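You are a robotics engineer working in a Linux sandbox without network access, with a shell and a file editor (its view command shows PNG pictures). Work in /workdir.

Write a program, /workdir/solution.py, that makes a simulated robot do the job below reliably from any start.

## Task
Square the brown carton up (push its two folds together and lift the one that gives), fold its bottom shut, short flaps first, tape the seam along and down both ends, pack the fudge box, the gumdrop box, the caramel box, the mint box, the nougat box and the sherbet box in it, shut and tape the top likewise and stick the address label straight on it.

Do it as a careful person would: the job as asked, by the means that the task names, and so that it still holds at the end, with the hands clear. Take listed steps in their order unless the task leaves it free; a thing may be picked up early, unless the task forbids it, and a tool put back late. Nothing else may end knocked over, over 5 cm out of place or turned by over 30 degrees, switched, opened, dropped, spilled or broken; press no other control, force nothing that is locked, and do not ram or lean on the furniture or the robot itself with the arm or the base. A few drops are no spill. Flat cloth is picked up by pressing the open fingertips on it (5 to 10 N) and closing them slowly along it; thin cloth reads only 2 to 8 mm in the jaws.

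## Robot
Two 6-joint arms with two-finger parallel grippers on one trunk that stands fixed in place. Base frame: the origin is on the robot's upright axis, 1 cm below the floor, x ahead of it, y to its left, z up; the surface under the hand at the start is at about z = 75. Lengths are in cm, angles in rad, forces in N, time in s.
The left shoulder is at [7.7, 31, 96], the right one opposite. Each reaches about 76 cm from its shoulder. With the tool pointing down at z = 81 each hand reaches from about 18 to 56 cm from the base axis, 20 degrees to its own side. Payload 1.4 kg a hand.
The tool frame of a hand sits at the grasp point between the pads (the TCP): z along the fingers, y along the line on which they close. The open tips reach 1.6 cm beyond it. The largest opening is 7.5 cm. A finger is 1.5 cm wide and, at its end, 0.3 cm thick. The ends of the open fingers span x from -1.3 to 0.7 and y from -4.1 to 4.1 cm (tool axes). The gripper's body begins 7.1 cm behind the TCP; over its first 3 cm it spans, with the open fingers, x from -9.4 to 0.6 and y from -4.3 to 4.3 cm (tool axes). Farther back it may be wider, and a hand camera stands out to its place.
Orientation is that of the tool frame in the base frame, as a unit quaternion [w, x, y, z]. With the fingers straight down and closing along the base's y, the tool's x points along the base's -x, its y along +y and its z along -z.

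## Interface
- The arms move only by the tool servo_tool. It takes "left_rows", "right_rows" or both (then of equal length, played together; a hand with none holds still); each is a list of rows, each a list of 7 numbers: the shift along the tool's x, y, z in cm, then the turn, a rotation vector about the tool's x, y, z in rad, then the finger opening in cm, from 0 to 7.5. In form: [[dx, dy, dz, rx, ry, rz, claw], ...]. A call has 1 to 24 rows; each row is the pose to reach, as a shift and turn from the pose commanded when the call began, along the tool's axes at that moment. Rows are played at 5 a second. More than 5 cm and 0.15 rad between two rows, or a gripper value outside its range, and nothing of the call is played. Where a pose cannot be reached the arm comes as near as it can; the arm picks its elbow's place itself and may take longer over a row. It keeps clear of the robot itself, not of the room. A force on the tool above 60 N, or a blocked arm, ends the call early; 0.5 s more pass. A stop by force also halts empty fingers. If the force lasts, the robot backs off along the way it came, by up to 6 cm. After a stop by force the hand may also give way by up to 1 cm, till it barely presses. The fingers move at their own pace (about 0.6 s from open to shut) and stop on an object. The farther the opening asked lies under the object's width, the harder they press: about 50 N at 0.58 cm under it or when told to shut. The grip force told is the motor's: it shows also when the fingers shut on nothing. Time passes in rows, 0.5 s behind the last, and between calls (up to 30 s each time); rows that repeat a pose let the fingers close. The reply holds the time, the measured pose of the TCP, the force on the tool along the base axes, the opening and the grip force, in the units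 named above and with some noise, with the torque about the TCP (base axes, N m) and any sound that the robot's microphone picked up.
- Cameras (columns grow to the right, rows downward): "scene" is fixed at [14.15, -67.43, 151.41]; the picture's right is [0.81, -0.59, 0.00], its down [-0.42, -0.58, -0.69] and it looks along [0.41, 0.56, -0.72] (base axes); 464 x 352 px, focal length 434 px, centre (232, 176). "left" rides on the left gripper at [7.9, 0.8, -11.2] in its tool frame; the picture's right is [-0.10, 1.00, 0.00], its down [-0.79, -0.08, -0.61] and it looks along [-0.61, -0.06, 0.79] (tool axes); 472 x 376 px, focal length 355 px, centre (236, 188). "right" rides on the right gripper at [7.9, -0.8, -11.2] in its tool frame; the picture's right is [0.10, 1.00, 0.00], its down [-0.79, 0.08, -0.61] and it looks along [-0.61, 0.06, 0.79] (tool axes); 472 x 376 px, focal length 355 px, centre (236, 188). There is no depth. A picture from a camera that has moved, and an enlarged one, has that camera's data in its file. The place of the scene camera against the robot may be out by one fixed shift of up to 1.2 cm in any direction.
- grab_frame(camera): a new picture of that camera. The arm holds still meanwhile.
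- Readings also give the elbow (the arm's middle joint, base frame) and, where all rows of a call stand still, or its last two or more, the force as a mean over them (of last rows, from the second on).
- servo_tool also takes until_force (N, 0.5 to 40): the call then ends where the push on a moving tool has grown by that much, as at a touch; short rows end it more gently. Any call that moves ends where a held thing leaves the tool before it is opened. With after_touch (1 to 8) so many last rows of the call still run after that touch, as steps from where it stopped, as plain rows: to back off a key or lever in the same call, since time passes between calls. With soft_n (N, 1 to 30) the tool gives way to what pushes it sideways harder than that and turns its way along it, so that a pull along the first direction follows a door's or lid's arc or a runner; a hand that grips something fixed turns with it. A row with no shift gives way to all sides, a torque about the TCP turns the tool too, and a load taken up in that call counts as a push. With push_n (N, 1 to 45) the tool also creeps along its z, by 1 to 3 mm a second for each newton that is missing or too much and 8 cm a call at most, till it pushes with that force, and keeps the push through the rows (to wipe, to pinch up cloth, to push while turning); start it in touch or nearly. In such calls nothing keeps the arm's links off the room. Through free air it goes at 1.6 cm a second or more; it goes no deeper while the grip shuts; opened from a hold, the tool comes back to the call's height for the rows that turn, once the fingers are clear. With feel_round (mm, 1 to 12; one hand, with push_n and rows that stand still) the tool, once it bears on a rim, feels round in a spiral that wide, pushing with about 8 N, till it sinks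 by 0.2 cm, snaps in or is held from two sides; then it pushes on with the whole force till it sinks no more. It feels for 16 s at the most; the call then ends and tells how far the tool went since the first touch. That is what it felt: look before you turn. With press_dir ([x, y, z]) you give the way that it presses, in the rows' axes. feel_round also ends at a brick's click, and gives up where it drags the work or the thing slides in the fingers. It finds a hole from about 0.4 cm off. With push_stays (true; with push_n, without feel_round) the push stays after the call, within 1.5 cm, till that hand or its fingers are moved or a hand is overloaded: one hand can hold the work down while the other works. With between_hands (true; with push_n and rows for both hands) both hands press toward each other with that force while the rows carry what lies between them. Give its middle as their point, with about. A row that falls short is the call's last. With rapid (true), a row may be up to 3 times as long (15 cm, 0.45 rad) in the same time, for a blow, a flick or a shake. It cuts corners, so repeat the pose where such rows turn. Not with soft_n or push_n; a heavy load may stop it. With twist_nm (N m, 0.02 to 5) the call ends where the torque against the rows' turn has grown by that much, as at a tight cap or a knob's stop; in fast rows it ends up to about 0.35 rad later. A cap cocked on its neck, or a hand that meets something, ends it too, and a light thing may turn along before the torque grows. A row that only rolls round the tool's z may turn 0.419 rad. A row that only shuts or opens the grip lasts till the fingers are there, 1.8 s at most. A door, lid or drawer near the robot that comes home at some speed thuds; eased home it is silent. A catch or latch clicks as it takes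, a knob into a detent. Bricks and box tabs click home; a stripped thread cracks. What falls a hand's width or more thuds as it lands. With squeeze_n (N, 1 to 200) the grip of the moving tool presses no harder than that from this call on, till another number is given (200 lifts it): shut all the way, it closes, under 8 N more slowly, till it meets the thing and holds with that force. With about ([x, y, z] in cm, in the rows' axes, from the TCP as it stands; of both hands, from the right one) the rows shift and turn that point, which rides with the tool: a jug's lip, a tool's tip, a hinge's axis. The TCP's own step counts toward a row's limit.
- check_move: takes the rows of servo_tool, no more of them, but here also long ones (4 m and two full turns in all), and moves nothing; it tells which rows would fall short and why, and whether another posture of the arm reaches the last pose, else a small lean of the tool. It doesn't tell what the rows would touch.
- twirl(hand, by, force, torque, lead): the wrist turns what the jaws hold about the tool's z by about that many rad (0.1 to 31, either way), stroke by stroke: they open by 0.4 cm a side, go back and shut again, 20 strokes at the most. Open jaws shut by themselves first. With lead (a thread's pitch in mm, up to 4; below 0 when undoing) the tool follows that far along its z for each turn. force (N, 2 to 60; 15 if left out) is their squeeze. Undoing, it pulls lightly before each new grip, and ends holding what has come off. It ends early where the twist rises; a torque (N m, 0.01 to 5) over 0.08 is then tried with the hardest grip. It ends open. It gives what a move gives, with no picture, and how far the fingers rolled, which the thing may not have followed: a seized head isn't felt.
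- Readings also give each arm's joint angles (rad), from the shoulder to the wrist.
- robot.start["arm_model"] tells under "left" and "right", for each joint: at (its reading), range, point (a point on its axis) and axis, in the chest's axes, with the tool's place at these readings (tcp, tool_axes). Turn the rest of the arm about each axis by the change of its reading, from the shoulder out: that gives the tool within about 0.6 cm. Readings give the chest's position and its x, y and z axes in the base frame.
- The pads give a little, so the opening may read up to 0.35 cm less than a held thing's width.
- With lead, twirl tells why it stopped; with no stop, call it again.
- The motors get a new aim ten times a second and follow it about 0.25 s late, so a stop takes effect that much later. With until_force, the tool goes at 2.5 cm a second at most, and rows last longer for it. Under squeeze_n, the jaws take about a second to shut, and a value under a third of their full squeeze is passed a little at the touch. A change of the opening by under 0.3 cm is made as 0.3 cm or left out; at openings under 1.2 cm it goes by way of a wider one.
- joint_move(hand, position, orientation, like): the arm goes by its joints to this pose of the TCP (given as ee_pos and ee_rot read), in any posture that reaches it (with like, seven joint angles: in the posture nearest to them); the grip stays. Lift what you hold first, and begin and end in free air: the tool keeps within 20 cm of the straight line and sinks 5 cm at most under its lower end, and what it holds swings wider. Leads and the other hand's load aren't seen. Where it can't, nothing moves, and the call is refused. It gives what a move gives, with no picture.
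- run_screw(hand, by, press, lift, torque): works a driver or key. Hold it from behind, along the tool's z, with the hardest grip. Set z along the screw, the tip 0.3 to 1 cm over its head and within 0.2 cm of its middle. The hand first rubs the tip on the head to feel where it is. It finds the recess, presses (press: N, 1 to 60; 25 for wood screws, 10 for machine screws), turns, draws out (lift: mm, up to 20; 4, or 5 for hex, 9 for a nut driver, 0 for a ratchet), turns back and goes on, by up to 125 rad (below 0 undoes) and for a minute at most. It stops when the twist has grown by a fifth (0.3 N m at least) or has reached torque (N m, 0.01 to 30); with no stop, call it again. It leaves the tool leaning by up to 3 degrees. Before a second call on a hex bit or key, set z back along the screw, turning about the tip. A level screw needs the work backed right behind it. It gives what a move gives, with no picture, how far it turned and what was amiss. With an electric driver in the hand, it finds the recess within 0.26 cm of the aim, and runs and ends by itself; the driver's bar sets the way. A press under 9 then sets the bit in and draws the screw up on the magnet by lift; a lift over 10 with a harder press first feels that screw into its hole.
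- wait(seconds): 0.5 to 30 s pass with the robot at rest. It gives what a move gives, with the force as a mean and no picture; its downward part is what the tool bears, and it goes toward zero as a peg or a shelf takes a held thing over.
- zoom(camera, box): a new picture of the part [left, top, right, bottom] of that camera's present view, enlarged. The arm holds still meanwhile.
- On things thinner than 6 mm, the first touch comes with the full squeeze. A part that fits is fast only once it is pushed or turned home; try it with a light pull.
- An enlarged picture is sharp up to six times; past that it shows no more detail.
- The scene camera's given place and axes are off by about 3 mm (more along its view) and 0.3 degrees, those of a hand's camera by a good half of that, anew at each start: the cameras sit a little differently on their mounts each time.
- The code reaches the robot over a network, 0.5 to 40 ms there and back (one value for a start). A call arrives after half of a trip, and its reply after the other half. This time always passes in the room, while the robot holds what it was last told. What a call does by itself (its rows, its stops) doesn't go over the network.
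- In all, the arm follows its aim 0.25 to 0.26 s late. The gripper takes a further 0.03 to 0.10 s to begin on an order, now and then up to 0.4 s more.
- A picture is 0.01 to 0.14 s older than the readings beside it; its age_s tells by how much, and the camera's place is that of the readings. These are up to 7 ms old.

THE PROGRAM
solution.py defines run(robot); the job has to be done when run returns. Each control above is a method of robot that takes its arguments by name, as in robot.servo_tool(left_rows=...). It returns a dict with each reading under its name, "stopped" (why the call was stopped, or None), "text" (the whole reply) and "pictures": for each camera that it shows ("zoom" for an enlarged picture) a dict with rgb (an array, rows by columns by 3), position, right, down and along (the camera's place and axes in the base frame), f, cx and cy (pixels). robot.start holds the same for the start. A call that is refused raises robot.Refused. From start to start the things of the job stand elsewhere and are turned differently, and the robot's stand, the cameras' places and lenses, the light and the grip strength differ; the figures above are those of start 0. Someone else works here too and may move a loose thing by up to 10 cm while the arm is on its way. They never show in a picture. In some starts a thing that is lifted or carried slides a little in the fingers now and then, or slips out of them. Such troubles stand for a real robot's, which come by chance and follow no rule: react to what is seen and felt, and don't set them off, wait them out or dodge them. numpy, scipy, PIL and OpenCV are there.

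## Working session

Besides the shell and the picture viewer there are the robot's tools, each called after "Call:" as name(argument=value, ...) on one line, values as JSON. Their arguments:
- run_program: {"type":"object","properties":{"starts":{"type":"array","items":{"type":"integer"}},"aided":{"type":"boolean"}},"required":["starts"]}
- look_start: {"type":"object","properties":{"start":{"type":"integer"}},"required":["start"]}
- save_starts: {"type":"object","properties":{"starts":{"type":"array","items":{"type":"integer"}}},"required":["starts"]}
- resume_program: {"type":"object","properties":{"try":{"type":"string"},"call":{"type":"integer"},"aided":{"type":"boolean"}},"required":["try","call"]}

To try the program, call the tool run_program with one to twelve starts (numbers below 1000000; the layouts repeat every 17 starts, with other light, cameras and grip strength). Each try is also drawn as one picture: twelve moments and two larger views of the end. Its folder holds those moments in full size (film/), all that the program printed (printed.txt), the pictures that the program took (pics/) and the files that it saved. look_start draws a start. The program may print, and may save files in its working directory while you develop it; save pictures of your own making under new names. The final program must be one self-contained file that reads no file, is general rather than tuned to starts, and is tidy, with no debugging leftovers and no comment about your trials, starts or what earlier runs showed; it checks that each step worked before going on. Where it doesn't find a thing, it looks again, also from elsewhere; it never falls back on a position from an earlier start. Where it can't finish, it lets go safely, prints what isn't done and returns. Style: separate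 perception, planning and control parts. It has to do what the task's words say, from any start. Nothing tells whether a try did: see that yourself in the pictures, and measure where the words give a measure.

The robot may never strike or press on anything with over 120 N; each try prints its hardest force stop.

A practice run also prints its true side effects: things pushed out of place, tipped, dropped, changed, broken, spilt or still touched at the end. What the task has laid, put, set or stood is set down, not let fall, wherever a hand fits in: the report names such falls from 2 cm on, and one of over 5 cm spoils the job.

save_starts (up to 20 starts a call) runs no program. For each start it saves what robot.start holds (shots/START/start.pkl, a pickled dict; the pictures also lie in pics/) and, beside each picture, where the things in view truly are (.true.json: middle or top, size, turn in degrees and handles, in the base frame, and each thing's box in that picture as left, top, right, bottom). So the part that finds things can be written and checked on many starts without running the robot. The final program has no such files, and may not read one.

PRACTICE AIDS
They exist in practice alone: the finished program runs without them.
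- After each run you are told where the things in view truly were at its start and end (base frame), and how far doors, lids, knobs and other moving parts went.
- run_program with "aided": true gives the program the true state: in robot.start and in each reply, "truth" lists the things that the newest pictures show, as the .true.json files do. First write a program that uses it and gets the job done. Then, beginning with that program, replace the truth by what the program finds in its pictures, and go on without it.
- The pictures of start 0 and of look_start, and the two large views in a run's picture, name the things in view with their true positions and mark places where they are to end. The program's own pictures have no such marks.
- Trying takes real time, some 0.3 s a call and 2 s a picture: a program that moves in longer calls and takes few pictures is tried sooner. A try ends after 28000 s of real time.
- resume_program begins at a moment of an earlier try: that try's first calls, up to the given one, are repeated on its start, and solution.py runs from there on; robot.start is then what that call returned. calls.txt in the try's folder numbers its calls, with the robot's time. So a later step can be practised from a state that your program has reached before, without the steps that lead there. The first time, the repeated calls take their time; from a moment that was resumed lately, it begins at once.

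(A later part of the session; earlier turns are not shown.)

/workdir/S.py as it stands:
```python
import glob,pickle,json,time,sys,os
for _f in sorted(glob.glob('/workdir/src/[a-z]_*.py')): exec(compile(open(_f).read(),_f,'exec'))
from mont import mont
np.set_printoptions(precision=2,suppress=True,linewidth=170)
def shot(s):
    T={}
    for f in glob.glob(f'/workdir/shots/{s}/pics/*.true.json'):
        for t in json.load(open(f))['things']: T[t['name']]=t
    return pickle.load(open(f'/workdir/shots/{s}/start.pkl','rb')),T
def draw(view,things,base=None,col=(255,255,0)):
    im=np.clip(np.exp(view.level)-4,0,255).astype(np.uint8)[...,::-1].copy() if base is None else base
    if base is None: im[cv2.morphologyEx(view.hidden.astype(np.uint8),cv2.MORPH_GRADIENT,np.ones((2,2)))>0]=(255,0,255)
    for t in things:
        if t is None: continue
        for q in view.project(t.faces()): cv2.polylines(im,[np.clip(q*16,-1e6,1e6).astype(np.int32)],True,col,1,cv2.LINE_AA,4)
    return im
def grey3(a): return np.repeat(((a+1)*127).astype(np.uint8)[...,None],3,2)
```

```bash
cd /workdir && wc -l src/*.py && cat tmp/p3.py && ls runs | tail -20
```

```text
   151 src/a_geometry.py
   111 src/b_arm.py
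   219 src/c_things.py
   230 src/d_vision.py
   100 src/d_w_calib.py
   216 src/e_find.py
   168 src/f_planning.py
   413 src/g_plans.py
   164 src/h_control.py
   206 src/i_eyes.py
   766 src/j_job.py
   154 src/z_dev.py
  2898 total
from S import *
import S
for n in sys.argv[1:]:
    J=restore(f'tmp/dry/fail{n}.pkl'); P=J.place; name=[k for k in BOXES if k in P.boxes][0]; box=P.boxes[name]
    _pt=S.plan_transfer
    def pt(arm, box, goals, merits, room, goal_room, release, neat):
        G=np.array(grid(np.linspace(-1, 1, 7) * (box.size[0] / 2 - 1.5), np.arange(-78, 79, 6), [0]))
        puts = (goals[:, None] @ box_grasps(box, *G)).reshape(-1,4,4)
        q,m=arm.solve(from_above(puts,5)); ok=m.min(1)>0.02; B,r=arm.balls(q[ok],release); cl=goal_room.clearances(B,r)
        for i in np.argsort(-cl.min((1,2)))[:3]:
            t=inverse(P.carton.frame)@puts[ok][i]; print(t[:3,3],'x',t[:3,0],'z',t[:3,2],m[ok][i])
            for j,b in enumerate(goal_room.blocks):
                d=b.distance(B[i])-r
                if d.min()<0: print('   block',j-len(goal_room.blocks),np.unravel_index(d.argmin(),d.shape),d.min().round(2))
        return _pt(arm, box, goals, merits, room, goal_room, release, neat)
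    S.plan_transfer=pt
    print(n,name,box.size,P.carton.contents[0].size,P.carton.L)
    try: J.plan_packing(box,packing_place(P.carton,box))
    except Trouble as e: print(e)
    S.plan_transfer=_pt
074_start0
074_start1
074_start2
074_start3
074_start4
074_start5
075_start5
076_start13
077_start0
077_start10
077_start11
077_start12
077_start14
077_start15
077_start16
077_start2
077_start6
077_start7
077_start8
077_start9
```

```bash
cd /workdir && cat src/j_job.py
```

```text
# =============================================================================================
# The job
# =============================================================================================

class Worker:
    """What all steps share: the workplace, the hands and eyes, and ways to try a thing again."""

    def __init__(self, robot):
        self.place = Workplace()
        self.hands = Hands(robot)
        self.eyes = Eyes(self.hands, self.place)
        self.spot = self.packing_spot = None

    def room(self, *without):
        return room_of(self.place, *without)

    def room_for(self, hand, *without):
        """The room with the other arm in it, if that has to stay where it is."""
        other = OTHER[hand]
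        return replace(self.room(*without), balls=self.hands.balls(other) if self.hands.busy(other) else ())

    def give_way(self, hand, tools):
        """Take an idle hand out of the way of the other one's poses."""
        hands = self.hands
        if not hands.busy(hand) and Room(0, balls=hands.balls(hand)).apart(*hands.arm[OTHER[hand]].swept(tools)).min() < 6:
            hands.travel(hand, ASIDE[hand], self.room())

    def until(self, done, act, look=lambda: None, tries=3):
        """Act and look until the check is met; after trouble, let go and begin again from what is then seen."""
        trouble = None
        for _ in range(tries):
            if done():
                return
            try:
                act()
            except Trouble as caught:
                trouble = caught
                print(f'Trying again: {trouble}')
                self.let_go()
            look()
        if not done():
            raise trouble or Trouble('it did not work in several tries')

    def shape(self, done, act, tries=3, **spread):
        """The same for work on the carton; `spread` tells which of its measures may turn out otherwise."""
        seen = [self.place.carton]
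        self.until(lambda: done(self.place.carton), act,
                   lambda: seen.append(self.eyes.look_at_carton(or_else=seen[-1:], **spread)), tries)

    def persist(self, act):
        """The same for an action that checks itself; gives its result."""
        results = []
        self.until(lambda: results, lambda: results.append(act()))
        return results[0]

    def let_go(self, which=HANDS):
        """Stop pushing, open the fingers and draw the hands back. A hand that still carries something keeps it."""
        hands = self.hands
        for hand in which:
            if hands.load[hand] is None:
                with contextlib.suppress(Trouble):
                    hands.move(**{hand: hands.tool(hand)})
                    if hands.opening(hand) > 0.1 or hands.pinching[hand]:
                        hands.grip(**{hand: min(OPEN, hands.opening(hand) + 3)})
                    hands.draw_back(hand, 6, UP - 2 * hands.tool(hand)[:3, 2])
                hands.pinching[hand] = hands.holding_down[hand] = False

    def hold_down(self, tool, force, gap, height):
        """Come down from the height with the left hand, and keep pressing at this pose."""
        hands = self.hands
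        hands.grip(left=gap)
        hands.travel('left', shift(z=height) @ tool, self.room())
        hands.move(left=shift(z=height - 0.5) @ tool)
        tool = pose(place_of(tool - hands.tool('left')) * [1, 1, 0]) @ tool
        hands.holding_down['left'] = True
        hands.move(left=[hands.pressing('left', shift(z=part * height) @ tool, -share * force * UP)
                         for part, share in ((0.5, 0), (0, 0.4), (0, 1))], step=1)

    def lift_off(self, hand, tool, height):
        """Stop holding something down at this pose."""
        self.hands.move(**{hand: tool}, step=2)
        self.hands.draw_back(hand, height, UP - 0.4 * tool[:3, 2])
        self.hands.holding_down[hand] = False

    def survey(self):
        self.eyes.survey()
        self.spot, self.packing_spot = (plan_work_spot(self.hands.arm, self.place, upright) for upright in (False, True))

    def clear_hands(self):
        for hand in HANDS:
            self.hands.travel(hand, REST[hand], self.room())


class BoxHandler(Worker):
    """Moves the boxes of sweets."""
    SQUEEZE = 12        # the boxes are of thin card

    def room_round(self, box):
        """The light carton gets a wide berth, as a mere brush would shift it or bend a flap."""
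        carton = self.place.carton
        return self.room(box, carton).plus(carton.blocks(), spare=0 if carton.lying else 1.8)

    def take_box(self, name, hand, pick, neat):
        hands, box = self.hands, self.place.boxes[name]
        hands.travel(OTHER[hand], REST[OTHER[hand]], self.room())
        hands.grip(**{hand: OPEN})
        hands.travel(hand, shift(z=5) @ pick, self.room())
        hands.move(**{hand: shift(z=3.5) @ pick})
        lag = place_of(shift(z=3.5) @ pick - hands.tool(hand))
        if not self.eyes.still_there(hand, box, lambda view: like_box(view, name, box.place)):
            raise Trouble(f'the {name} box has been moved')
        hands.move(**{hand: pose(lag) @ pick}, step=1.2)
        hands.grip_gently(hand, self.SQUEEZE)
        hands.move(**{hand: shift(z=5) @ pick}, step=1.2)
        if not -1 < hands.opening(hand) - box.size[1] < (0.8 if neat else 1.6):
            hands.move(**{hand: pick}, step=1.2)
            raise Trouble(f'the {name} box is not well in the hand')

    @contextlib.contextmanager
    def carrying_box(self, name, hand, pick, load, neat):
        """After trouble on the way the box is put back or, if it has slipped out, expected under the hand."""
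        hands, box = self.hands, self.place.boxes[name]
        self.take_box(name, hand, pick, neat)
        hands.load[hand] = load
        try:
            yield
        except Trouble:
            with contextlib.suppress(Trouble):
                if hands.holds(hand):
                    hands.travel(hand, shift(z=5) @ pick, self.room(box), step=3)
                    hands.move(**{hand: pick}, step=1.2)
            x, y, _ = place_of(hands.tool(hand))
            self.place.boxes[name] = replace(box, x=x, y=y, table=self.place.table)
            raise
        finally:
            hands.load[hand] = None

    def move_box(self, name, hand, goals, merits):
        hands, place, box = self.hands, self.place, self.place.boxes[name]
        room = self.room_round(box)
        index, pick, put = plan_transfer(hands.arm[hand], box, goals, merits, room, room, OPEN, neat=False)
        with self.carrying_box(name, hand, pick, box_load(box, inverse(put) @ goals[index]), neat=False):
            hands.travel(hand, shift(z=5) @ put, self.room(box), step=3)
            hands.move(**{hand: put}, step=1.2)
        place.boxes[name] = replace(box.moved_to(goals[index]), table=goals[index][2, 3])
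        hands.grip(**{hand: OPEN})
        hands.move(**{hand: shift(z=5) @ put})

    def shove_box(self, name, hand, goal, tools, press=0.):
        """With the shut fingertip, which presses down from its second pose to its third."""
        hands, (hover, first, last, *away) = self.hands, tools
        hands.travel(OTHER[hand], REST[OTHER[hand]], self.room())
        hands.grip(**{hand: 0})
        hands.travel(hand, hover, self.room())
        self.place.boxes[name] = goal
        hands.move(**{hand: [first, *hands.pressing(hand, np.array([first, last]), -press * UP), last, *away]}, step=0.8)

    def fetch_box(self, name, busy):
        """Bring a box to where the left hand reaches it well or, failing that, a stage nearer."""
        arms, place, box = self.hands.arm, self.place, self.eyes.look_at_box(name)
        with contextlib.suppress(NoWay):
            return self.move_box(name, 'left', *free_spots(arms['left'], box, place, busy, self.packing_room(box)))
        with contextlib.suppress(NoWay):
            return self.shove_box(name, 'left', *plan_drag(arms['left'], box, place), press=4)
        if place.carton.lying and box.table < place.table + CARD:
            with contextlib.suppress(NoWay):
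                return self.move_box(name, 'right', *handover_spots(box, place.carton))
        with contextlib.suppress(NoWay):
            return self.shove_box(name, 'left', *plan_nudge(arms['left'], box, place))
        return self.shove_box(name, 'right', *plan_nudge(arms['right'], box, place))

    def packing_room(self, box):
        """The room in which the box will be picked up for packing."""
        return self.room(box, self.place.carton).plus(self.packing_spot.blocks(), spare=3.5)

    def lies_well(self, name, busy):
        box = self.place.boxes[name]
        (_, pitch, _), _, comfort = rate_picks(self.hands.arm['left'], box, self.packing_room(box), neat=False)
        return distance_to([box], busy).min() > 0 and box.table < self.place.table + CARD and (comfort[np.abs(pitch) < 50] > 0.05).any()

    def gather_boxes(self):
        """Take the boxes off the ground that the carton will need, and bring them within the left hand's reach."""
        place, goal = self.place, plan_squaring_spot(self.place, self.spot)
        ways = [place.carton.moved_to(blend(place.carton.frame, goal.frame, part)) for part in (0, 0.3, 0.6, 1)]
        busy = busy_ground(*((way, (-21, 21), (-14.5, 14.5)) for way in ways[1:]), *((way, (-25, -21), (-5, 3)) for way in ways),
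                           (goal, (-25, 5), (-16, 16)), (self.spot, (-21, 19), (-14, 14)),
                           (plan_rolling_spot(place, self.spot), (-14, 14), (-26, 11)), self.packing_area())
        for name in sorted(BOXES, key=lambda name: norm(place.boxes[name].place - place_of(self.hands.arm['left'].base))):
            self.until(lambda: self.lies_well(name, busy), lambda: self.fetch_box(name, busy), tries=6)

    def packing_area(self):
        return self.packing_spot, (-20, 19), (-14, 11)


class Packer(BoxHandler):
    """Puts the boxes into the carton with the left hand."""

    def plan_packing(self, box, packed):
        """The hand leans toward the middle, as the open fingers are wider than the box."""
        arm, carton = self.hands.arm['left'], self.place.carton
        release, panels = box.size[1] + 0.8, carton.blocks()[:8]
        tilt, turn, closer = grid([-6, -3, 0, 3, 6, 9, 12], [0, 180], [0, 0.35, 0.7] if packed.x < 3 else [0])
        goals = (carton.frame @ packed.frame @ shift(closer, 0, 0.3 + 0.07 * np.abs(tilt))
                 @ rot_x(7 * np.sign(packed.y)) @ rot_y(tilt) @ rot_z(turn))
        room, entrance = (self.room(box, carton).plus(panels[::2], spare=0.2).plus(panels[1::2], spare=vec(0, spare, 0.3))
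                          for spare in ((0.7, 1) if packed.x < 3 else (2, 2)))
        index, pick, put = plan_transfer(arm, box, goals, -0.006 * np.abs(tilt) - 0.15 * closer,
                                         self.room_round(box), room, release, neat=True)
        load = box_load(box, inverse(put) @ goals[index])
        return pick, load, plan_entry(arm, carton, put, max(1.8, 4.4 - packed.table), entrance, release), put

    def pack_box(self, name):
        hands, place = self.hands, self.place
        box = self.eyes.look_at_box(name)
        packed = packing_place(place.carton, box)
        try:
            pick, load, entry, put = self.plan_packing(box, packed)
        except NoWay:
            self.fetch_box(name, busy_ground(self.packing_area()))
            return
        with self.carrying_box(name, 'left', pick, load, neat=True):
            hands.travel('left', entry[0], self.room(box), step=3)
            hands.move(left=entry[1:], step=1.5)
            put = pose(place_of(entry[-1] - hands.tool('left')) * [1, 1, 0.5]) @ put
            hands.move(left=put, step=0.8)
        place.boxes[name] = replace(box.moved_to(place.carton.frame @ packed.frame), table=place.table + packed.table)
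        hands.grip(left=hands.opening('left') + 1)
        hands.move(left=[shift(z=2) @ put, *entry[-2::-1]], step=2)

    def pack(self, name):
        place = self.place
        self.until(lambda: place.carton.holds(place.boxes[name]), lambda: self.pack_box(name), tries=6)
        box = place.boxes.pop(name)
        place.carton = replace(place.carton, contents=(*place.carton.contents, packing_place(place.carton, box)))
        self.eyes.look_at_carton(['left'], x=1, y=1, yaw=3)


class GunHandler(Worker):
    """Takes up the tape gun and lays it down."""
    grasp = gun_home = gun_rest = None

    def bearing_gun(self, gun_pose, force=np.zeros(3)):
        """The pose to aim at so that the sagging arm has the gun here and pushes with its roller."""
        in_tool = inverse(self.grasp)
        return self.hands.arm['right'].exerting(gun_pose @ self.grasp, (Gun.WEIGHT * UP, apply(in_tool, Gun.WEIGHT_AT)),
                                                (force, apply(in_tool, Gun.ROLLER)))

    def take_gun(self, hanging, goal):
        hands = self.hands
        hands.grip(right=OPEN)
        gun = self.eyes.look_at_gun()
        if hanging and not gun.is_near(goal, 3, 8):
            self.move_gun(goal)
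            gun = self.eyes.look_at_gun()
        self.grasp = HANGING_GRASP if hanging else plan_gun_grasp(hands.arm['right'], self.room(gun), gun, goal)
        pick = gun.own_frame @ self.grasp
        hands.travel('right', shift(z=8) @ pick, self.room())
        hands.move(right=shift(z=5) @ pick)
        if not self.eyes.still_there('right', gun, like_gun):
            raise Trouble('the tape gun has been moved')
        hands.move(right=pose(place_of(shift(z=5) @ pick - hands.tool('right'))) @ pick, step=1.5)
        hands.grip(right=0)
        if not 1.4 < hands.opening('right') < 2.8:
            raise Trouble('the tape gun is not well in the hand')
        hands.move(right=[self.bearing_gun(shift(z=up) @ gun.own_frame) for up in (1, 10)], step=1)
        hands.load['right'], self.place.gun = gun_load(self.grasp), None

    def lay_gun(self, gun):
        hands = self.hands
        hands.travel('right', self.bearing_gun(shift(z=10) @ gun.own_frame), self.room(), step=3)
        hands.move(right=[self.bearing_gun(shift(z=1) @ gun.own_frame), gun.own_frame @ self.grasp], step=1)
        hands.grip(right=6)
        hands.load['right'], self.place.gun = None, gun
        hands.move(right=shift(z=9) @ gun.own_frame @ self.grasp)

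    @contextlib.contextmanager
    def carrying_gun(self, hanging, goal):
        """Take up the gun, and lay it at the goal afterwards, also after trouble."""
        hands = self.hands
        self.persist(lambda: self.take_gun(hanging, goal))
        try:
            yield
            self.lay_gun(goal)
        except Trouble:
            self.let_go(['left'])
            if hands.load['right'] is not None and hands.holds('right'):
                hands.draw_back('right', 8, UP)
                self.lay_gun(goal)
            elif not self.place.gun:
                hands.load['right'], self.place.gun = None, goal.moved_to(hands.tool('right') @ inverse(self.grasp))
            raise

    def move_gun(self, goal):
< truncated lines 294-483 >
...name: 6})

    def spread_flaps(self):
        """The left one makes room for the hand's camera."""
        for name, limit in (('N', 1), ('F', 1), ('L', -7)):
            self.flare(name, limit)

    def crease_short_flap(self, name, act):
        """A long flap that leans in would jam it. After a failure, one that seems upright is flared as well."""
        limits = iter((2, -4, -4))

        def attempt():
            limit = next(limits)
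            self.flare('N', limit)
            self.flare('F', limit)
            act()

        self.shape(lambda carton: getattr(carton, name) > self.CREASED, attempt, **{name: 15})

    def crease_and_square(self):
        """The left hand holds a long flap, so that the right one can pull the walls square as it begins on its flap."""
        carton, arms = self.place.carton, self.hands.arm
        square = carton.opened_to(90)
        room = self.room(carton)
        room = replace(room, balls=arms['right'].swept(self.plan_crease('right', 'R', square, room), PINCH_GAP))
        clear, = self.take_flap('left', plan_pinch(arms['left'], 'F', [(np.eye(4), carton)], room))
        self.crease('right', 'R', square)
        self.hands.unpinch('left', clear)

    def plan_push(self, hand, name, states, rooms, across):
        """The poses of a push on a short flap, and the aims that give it the force needed."""
        tools = plan_flap_push(self.hands.arm[hand], hand, name, states, rooms, across)
        return tools, np.array([self.hands.pressing(hand, tool, force * state.flap_frame(name)[:3, 1])
                                for tool, force, state in zip(tools, (0, 1, 3, 3, 3, 3, 3.5), states)])

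    def push_short_flaps(self, left, right, across=0., last_room=None):
        """Both at once, so that the carton stays put; gives the aims of each hand, which stays at the last."""
        hands, carton = self.hands, self.place.carton
        angles = np.minimum(np.linspace(min(carton.L, carton.R, 70) + 18, left, 6)[:, None], (left, right))
        states, room = [carton] + [replace(carton, L=now[0], R=now[1]) for now in angles], self.room(carton)
        tools, left_aims = self.plan_push('left', 'L', states, [room] * len(states), 0)
        rooms = [replace(room, balls=hands.arm['left'].swept(tool)) for tool in tools]
        if last_room:
            rooms[-1] = replace(last_room, balls=tuple(map(np.concatenate, zip(rooms[-1].balls, last_room.balls))))
        aims = {'left': left_aims, 'right': self.plan_push('right', 'R', states, rooms, across)[1]}
        hands.grip(left=0, right=0)
        self.give_way('left', aims['right'][:1])
        for hand in ('right', 'left'):
            hands.travel(hand, aims[hand][0], self.room())
        hands.move(**{hand: aims[hand][1:] for hand in HANDS}, step=1, turn=0.1)
        hands.wait(6)
        return aims

    def shut_short_flaps(self):
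        aims = self.push_short_flaps(self.OVERBEND, self.OVERBEND)
        self.hands.move(**{hand: aims[hand][-2::-1] for hand in HANDS}, step=1.5)
        self.place.carton = replace(self.place.carton, corner=90, L=90, R=90)

    def fold_short_bottom_flaps(self):
        self.crease_short_flap('R', self.crease_and_square)
        self.crease_short_flap('L', lambda: self.crease('right', 'L'))
        self.shape(lambda carton: min(carton.L, carton.R) > 80, self.shut_short_flaps, L=12, R=12)

    def shut_and_hold_short_flaps(self):
        """The boxes keep the right flap from being pushed far in, so the right hand stays on it."""
        hands, shut = self.hands, replace(self.place.carton, L=90, R=94)
        if hands.holding_down['right']:
            self.lift_off('right', hands.tool('right'), 11)
            self.place.carton = replace(self.place.carton, R=sprung_back(shut.R))
        arm, room = hands.arm['left'], self.room(self.place.carton)
        to_come = [*plan_pinch(arm, 'F', folding(shut, 'F', self.CREASE), room),
                   *plan_flap_press(arm, replace(shut, F=sprung_back(self.CREASE)), 'F', room)]
        aims = self.push_short_flaps(self.OVERBEND, shut.R, -3.8, replace(room, balls=arm.swept(to_come, PINCH_GAP)))
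        hands.holding_down['right'] = True
        hands.move(left=aims['left'][-2::-1], step=1.5)
        self.place.carton = shut

    def fold_short_top_flaps(self):
        for name in 'RL':
            self.crease_short_flap(name, lambda: self.crease('right', name))
        self.shape(lambda carton: carton.L > 75 and self.hands.holding_down['right'], self.shut_and_hold_short_flaps, L=12)

    def fold_long_top_flaps(self):
        self.fold_long_flap('F', self.place.carton)
        self.lift_off('right', self.hands.tool('right'), 11)
        self.fold_long_flap('N', self.packing_spot)

    def press_flap(self, name):
        """The fingertip grips, so it can press plumb and does not push the carton away."""
        hands, carton = self.hands, self.place.carton
        hover, *tools, clear = plan_flap_press(hands.arm['left'], carton, name, self.room_for('left', carton))
        self.give_way('right', tools)
        hands.grip(left=0)
        hands.travel('left', hover, self.room())
        hands.move(left=[hands.pressing('left', tool, -force * UP) for tool, force in zip(tools, (0, 0, 4, 6, 8, 10))], step=0.8)
        hands.wait(6)
        hands.move(left=[*tools[:-4:-1], clear], step=1.2)
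        self.place.carton = replace(carton, **{name: sprung_back(90)})

    def fold_long_flap(self, name, spot):
        self.shape(lambda carton: getattr(carton, name) > self.CREASED,
                   lambda: self.crease('left', name, self.place.carton.moved_to(spot.frame)), **{name: 12})
        self.shape(lambda carton: getattr(carton, name) > 45, lambda: self.press_flap(name), **{name: 12})

    def fold_long_bottom_flaps(self):
        for name in 'FN':
            self.fold_long_flap(name, self.spot)


class Taper(GunHandler):
    """Runs one strip of tape up the right end, along the seam and down the left end."""

    def roller(self):
        """The roller's place in the carton's frame, with heights counted from the shut flaps."""
        carton = self.place.carton
        return apply(inverse(carton.frame) @ self.hands.tool('right') @ inverse(self.grasp), Gun.ROLLER) - carton.top * UP

    def roller_aim(self, along, up, dip, push=0., press=0.):
        carton = self.place.carton
        return self.bearing_gun(pose(carton.way(*self.trim)) @ gun_on_seam(carton, along, carton.top + up, dip),
                                carton.way(push, 0, -press))

    def roll(self, *stations):
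        """Lead the roller through the stations, then learn how far it has strayed from the seam."""
        self.hands.move(right=[self.roller_aim(*station) for station in stations], step=1, turn=0.08)
        self.trim[1] -= 0.5 * np.clip(self.roller()[1], -0.6, 0.6)

    def gun_room(self, stations):
        """The room for the left hand while the gun goes through the stations."""
        carton = self.place.carton
        tools = [self.roller_aim(*station[:count]) for station in stations for count in (3, 5)]
        return replace(self.room(carton), balls=self.hands.arm['right'].swept(tools, 2.2, self.hands.load['right']))

    def tape_first_half(self):
        hands, carton, radius = self.hands, self.place.carton, Gun.ROLLER_RADIUS
        wall = carton.end + radius
        hold = plan_seam_hold(hands.arm['left'], carton, self.gun_room([(wall, radius, FIRST_DIP), (2, radius, FIRST_DIP)]))
        self.hold_down(hold, 16, OPEN, 7)
        self.place.carton = carton = replace(carton, N=90, F=90)
        self.roll((wall + 2, -TAB, FIRST_DIP))
        self.roll((wall + 1, -TAB, FIRST_DIP))
        self.roll((wall, -TAB, FIRST_DIP), (wall, -TAB, FIRST_DIP, -5.5))
        self.roll((wall, 1 - TAB, FIRST_DIP, -5.5, -1), (wall, -0.5, FIRST_DIP, -5.5, -1))
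        edge = self.roller()[0] - radius
        self.roll((wall, -0.5, FIRST_DIP, -2.5, -1), (wall, radius, FIRST_DIP, -2.5, -1))
        for up, push in ((0.3, -3), (0.6, -3.3), (1, -3.6), (1.6, -4)):
            if self.roller()[0] > edge + 0.1:
                self.roll((wall, radius + up, FIRST_DIP, push, -1))
        if self.roller()[0] > edge + 0.3:
            raise Trouble('the roller does not get over the edge')
        along = min(self.roller()[0], edge - 0.4)
        self.roll((along, radius, FIRST_DIP, -0.7, 9))
        for along in np.linspace(along, 2, 3)[1:]:
            self.roll((along, radius, FIRST_DIP, -1, 9))
        self.lift_off('left', hold, 4)

    def tape_second_half(self):
        hands, carton, radius = self.hands, self.place.carton, Gun.ROLLER_RADIUS
        wall = carton.end + radius
        stations = [(along, radius, dip) for along, dip in np.linspace((2, FIRST_DIP), (0.6 - carton.end, LAST_DIP), 5)]
        room = self.gun_room(stations + [(-wall, -TAB, LAST_DIP)]).plus(carton.blocks())
        hold, = plan_touch(hands.arm['left'], [carton.frame @ shift(-8, 6.8, carton.top)], room, -18 * UP)
        self.hold_down(hold, 18, 0, 4)
        for station in stations[1:]:
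            self.roll((*station, -1, 9))
        along, _, top = self.roller() - radius * UP
        self.roll((along, radius, LAST_DIP), (-wall - 0.5, radius, LAST_DIP))
        self.roll((-wall - 0.5, top - 1.7, LAST_DIP))
        self.roll((-wall, top - 1.7, LAST_DIP, 5.5, 0.5))
        self.roll((-wall, top + 1 - TAB, LAST_DIP + 1, 5.5, 1))
        self.roll((-wall, top - TAB, 55, 5.5, 0.5))
        self.roll((-wall, top - TAB, 55), (-wall - 3, top - TAB, 55))
        self.roll((-wall - 4, 7, 70))
        self.lift_off('left', hold, 4)

    def lay_strip(self):
        hands, self.trim = self.hands, np.zeros(3)
        hands.travel('left', ASIDE['left'], self.room())
        with self.carrying_gun(True, self.gun_rest):
            hands.travel('right', self.roller_aim(self.place.carton.end + 6, -TAB, FIRST_DIP), self.room(), step=3)
            self.tape_first_half()
            self.tape_second_half()
            hands.travel('left', ASIDE['left'], self.room())

    def tape(self):
        self.shape(lambda carton: min(carton.N, carton.F) > 80 and self.eyes.look_at_tape(), self.lay_strip, N=14, F=14)


class Labeller(Worker):
    """Sticks the label on the carton's top. Its glue takes only where it is pressed."""
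    RUB = 7

    def take_label(self, pick):
        hands, label = self.hands, self.place.label
        hands.grip(right=4)
        hands.travel('right', pose(label.way(-4.5, 0, 0)) @ pick, self.room())
        if not self.eyes.still_there('right', label, lambda view: like_paper(view, label)):
            raise Trouble('the label has been moved')
        hands.move(right=pick, step=1)
        hands.pinch('right')
        hands.move(right=peeling(label, pick, [2, 4, 6, 9.5]), step=0.6)

    def lay_label(self, goal, put):
        """Unroll it from its far end, again if it comes to lie askew; gives it as it lies, and the pinch."""
        hands, heights = self.hands, [8.5, 6.2, 5, 4, 3, 2, 1]
        self.give_way('left', [put])
        hands.travel('right', peeling(goal, put, heights[0] + 2), self.room().plus(self.place.carton.blocks(), spare=5), step=3)
        for tries_left in (2, 1, 0):
            hands.move(right=peeling(goal, put, heights), step=0.6)
            label = self.eyes.look_at_laid_label(replace(goal, bent=18))
            if label.is_near(goal, 1, 2.5) or not tries_left:
                return replace(label, bent=0), put
            hands.move(right=peeling(goal, put, heights[::-1]), step=0.6)
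            put = goal.frame @ inverse(label.frame) @ put

    def stick_label(self):
        hands = self.hands
        self.eyes.look_at_carton()
        self.eyes.look_at_label()
        goal, pick, put, pin = plan_labelling(hands.arm, self.place)
        self.take_label(pick)
        label, put = self.lay_label(goal, put)
        pin = fingertip_at(label.point(LABEL_PIN, 0, label.height), pin)
        self.hold_down(pin, 8, 0, 4)
        hands.gap['right'], hands.pinching['right'] = 1.4, False
        hands.move(right=pose(label.way([0, 0, 0, -2, -4, -4], 0, [1.3, 1.5, 1.5, 1.8, 2.5, 6])) @ put, step=0.5)
        self.lift_off('left', pin, 4)
        return label

    def rub_label_on(self, label):
        """Stroke it with the left fingertip, away from where it already sticks and from its middle line outward."""
        hands = self.hands
        self.clear_hands()
        label = self.eyes.look_at_laid_label(label)
        corners = label.face @ pose(rectangle(label.LENGTH + 1, label.WIDTH - 1))
        tool = plan_touch(hands.arm['left'], corners, self.room(), -self.RUB * UP, slippery=True)[0]
        hands.travel('left', fingertip_at(label.point(LABEL_PIN, 0, label.height + 4), tool), self.room())
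        for across in (0, 1.5, -1.5, 3, -3):
            tools = fingertip_at(label.point([5, 5, 5, -6, -6], [0, 0, across, across, across], label.height), tool)
            above = shift(z=1.8) @ tools
            hands.move(left=[above[0], *hands.pressing('left', tools, -self.RUB * UP), above[-1]], step=0.9)
        hands.draw_back('left', 4, UP)

    def label(self):
        label = self.persist(self.stick_label)
        self.persist(lambda: self.rub_label_on(label))
        if abs(wrap(self.eyes.look_at_laid_label(label).yaw - self.eyes.look_at_carton().yaw, 180)) > 6:
            raise Trouble('the label is askew')


class Job(Folder, Packer, Taper, Labeller):

    def steps(self):
        return [('look over the table', self.survey),
                ('lay the tape gun ready', self.ready_gun),
                ('make room for the carton', self.gather_boxes),
                ('square the carton up', self.square_up),
                ('stand it bottom up', self.stand_bottom_up),
                ('fold the short bottom flaps', self.fold_short_bottom_flaps),
                ('fold the long bottom flaps', self.fold_long_bottom_flaps),
                ('tape the bottom', self.tape),
                ('lay the carton on its side', self.lay_on_side),
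                ('stand it on its bottom', self.stand_on_bottom),
                ('spread the top flaps', self.spread_flaps),
                *((f'pack the {name} box', lambda name=name: self.pack(name)) for name in BOXES),
                ('fold the short top flaps', self.fold_short_top_flaps),
                ('fold the long top flaps', self.fold_long_top_flaps),
                ('tape the top', self.tape),
                ('stick the label on', self.label),
                ('put the tape gun back', self.return_gun),
                ('take the hands clear', self.clear_hands)]


def run(robot):
    job = Job(robot)
    steps = job.steps()
    for index, (_, step) in enumerate(steps):
        try:
            step()
        except Trouble as trouble:
            job.let_go()
            print(f'Stopped, as {trouble}. Not done: ' + '; '.join(what for what, _ in steps[index:]))
            return
    print('The carton is packed, taped and labelled.')
```

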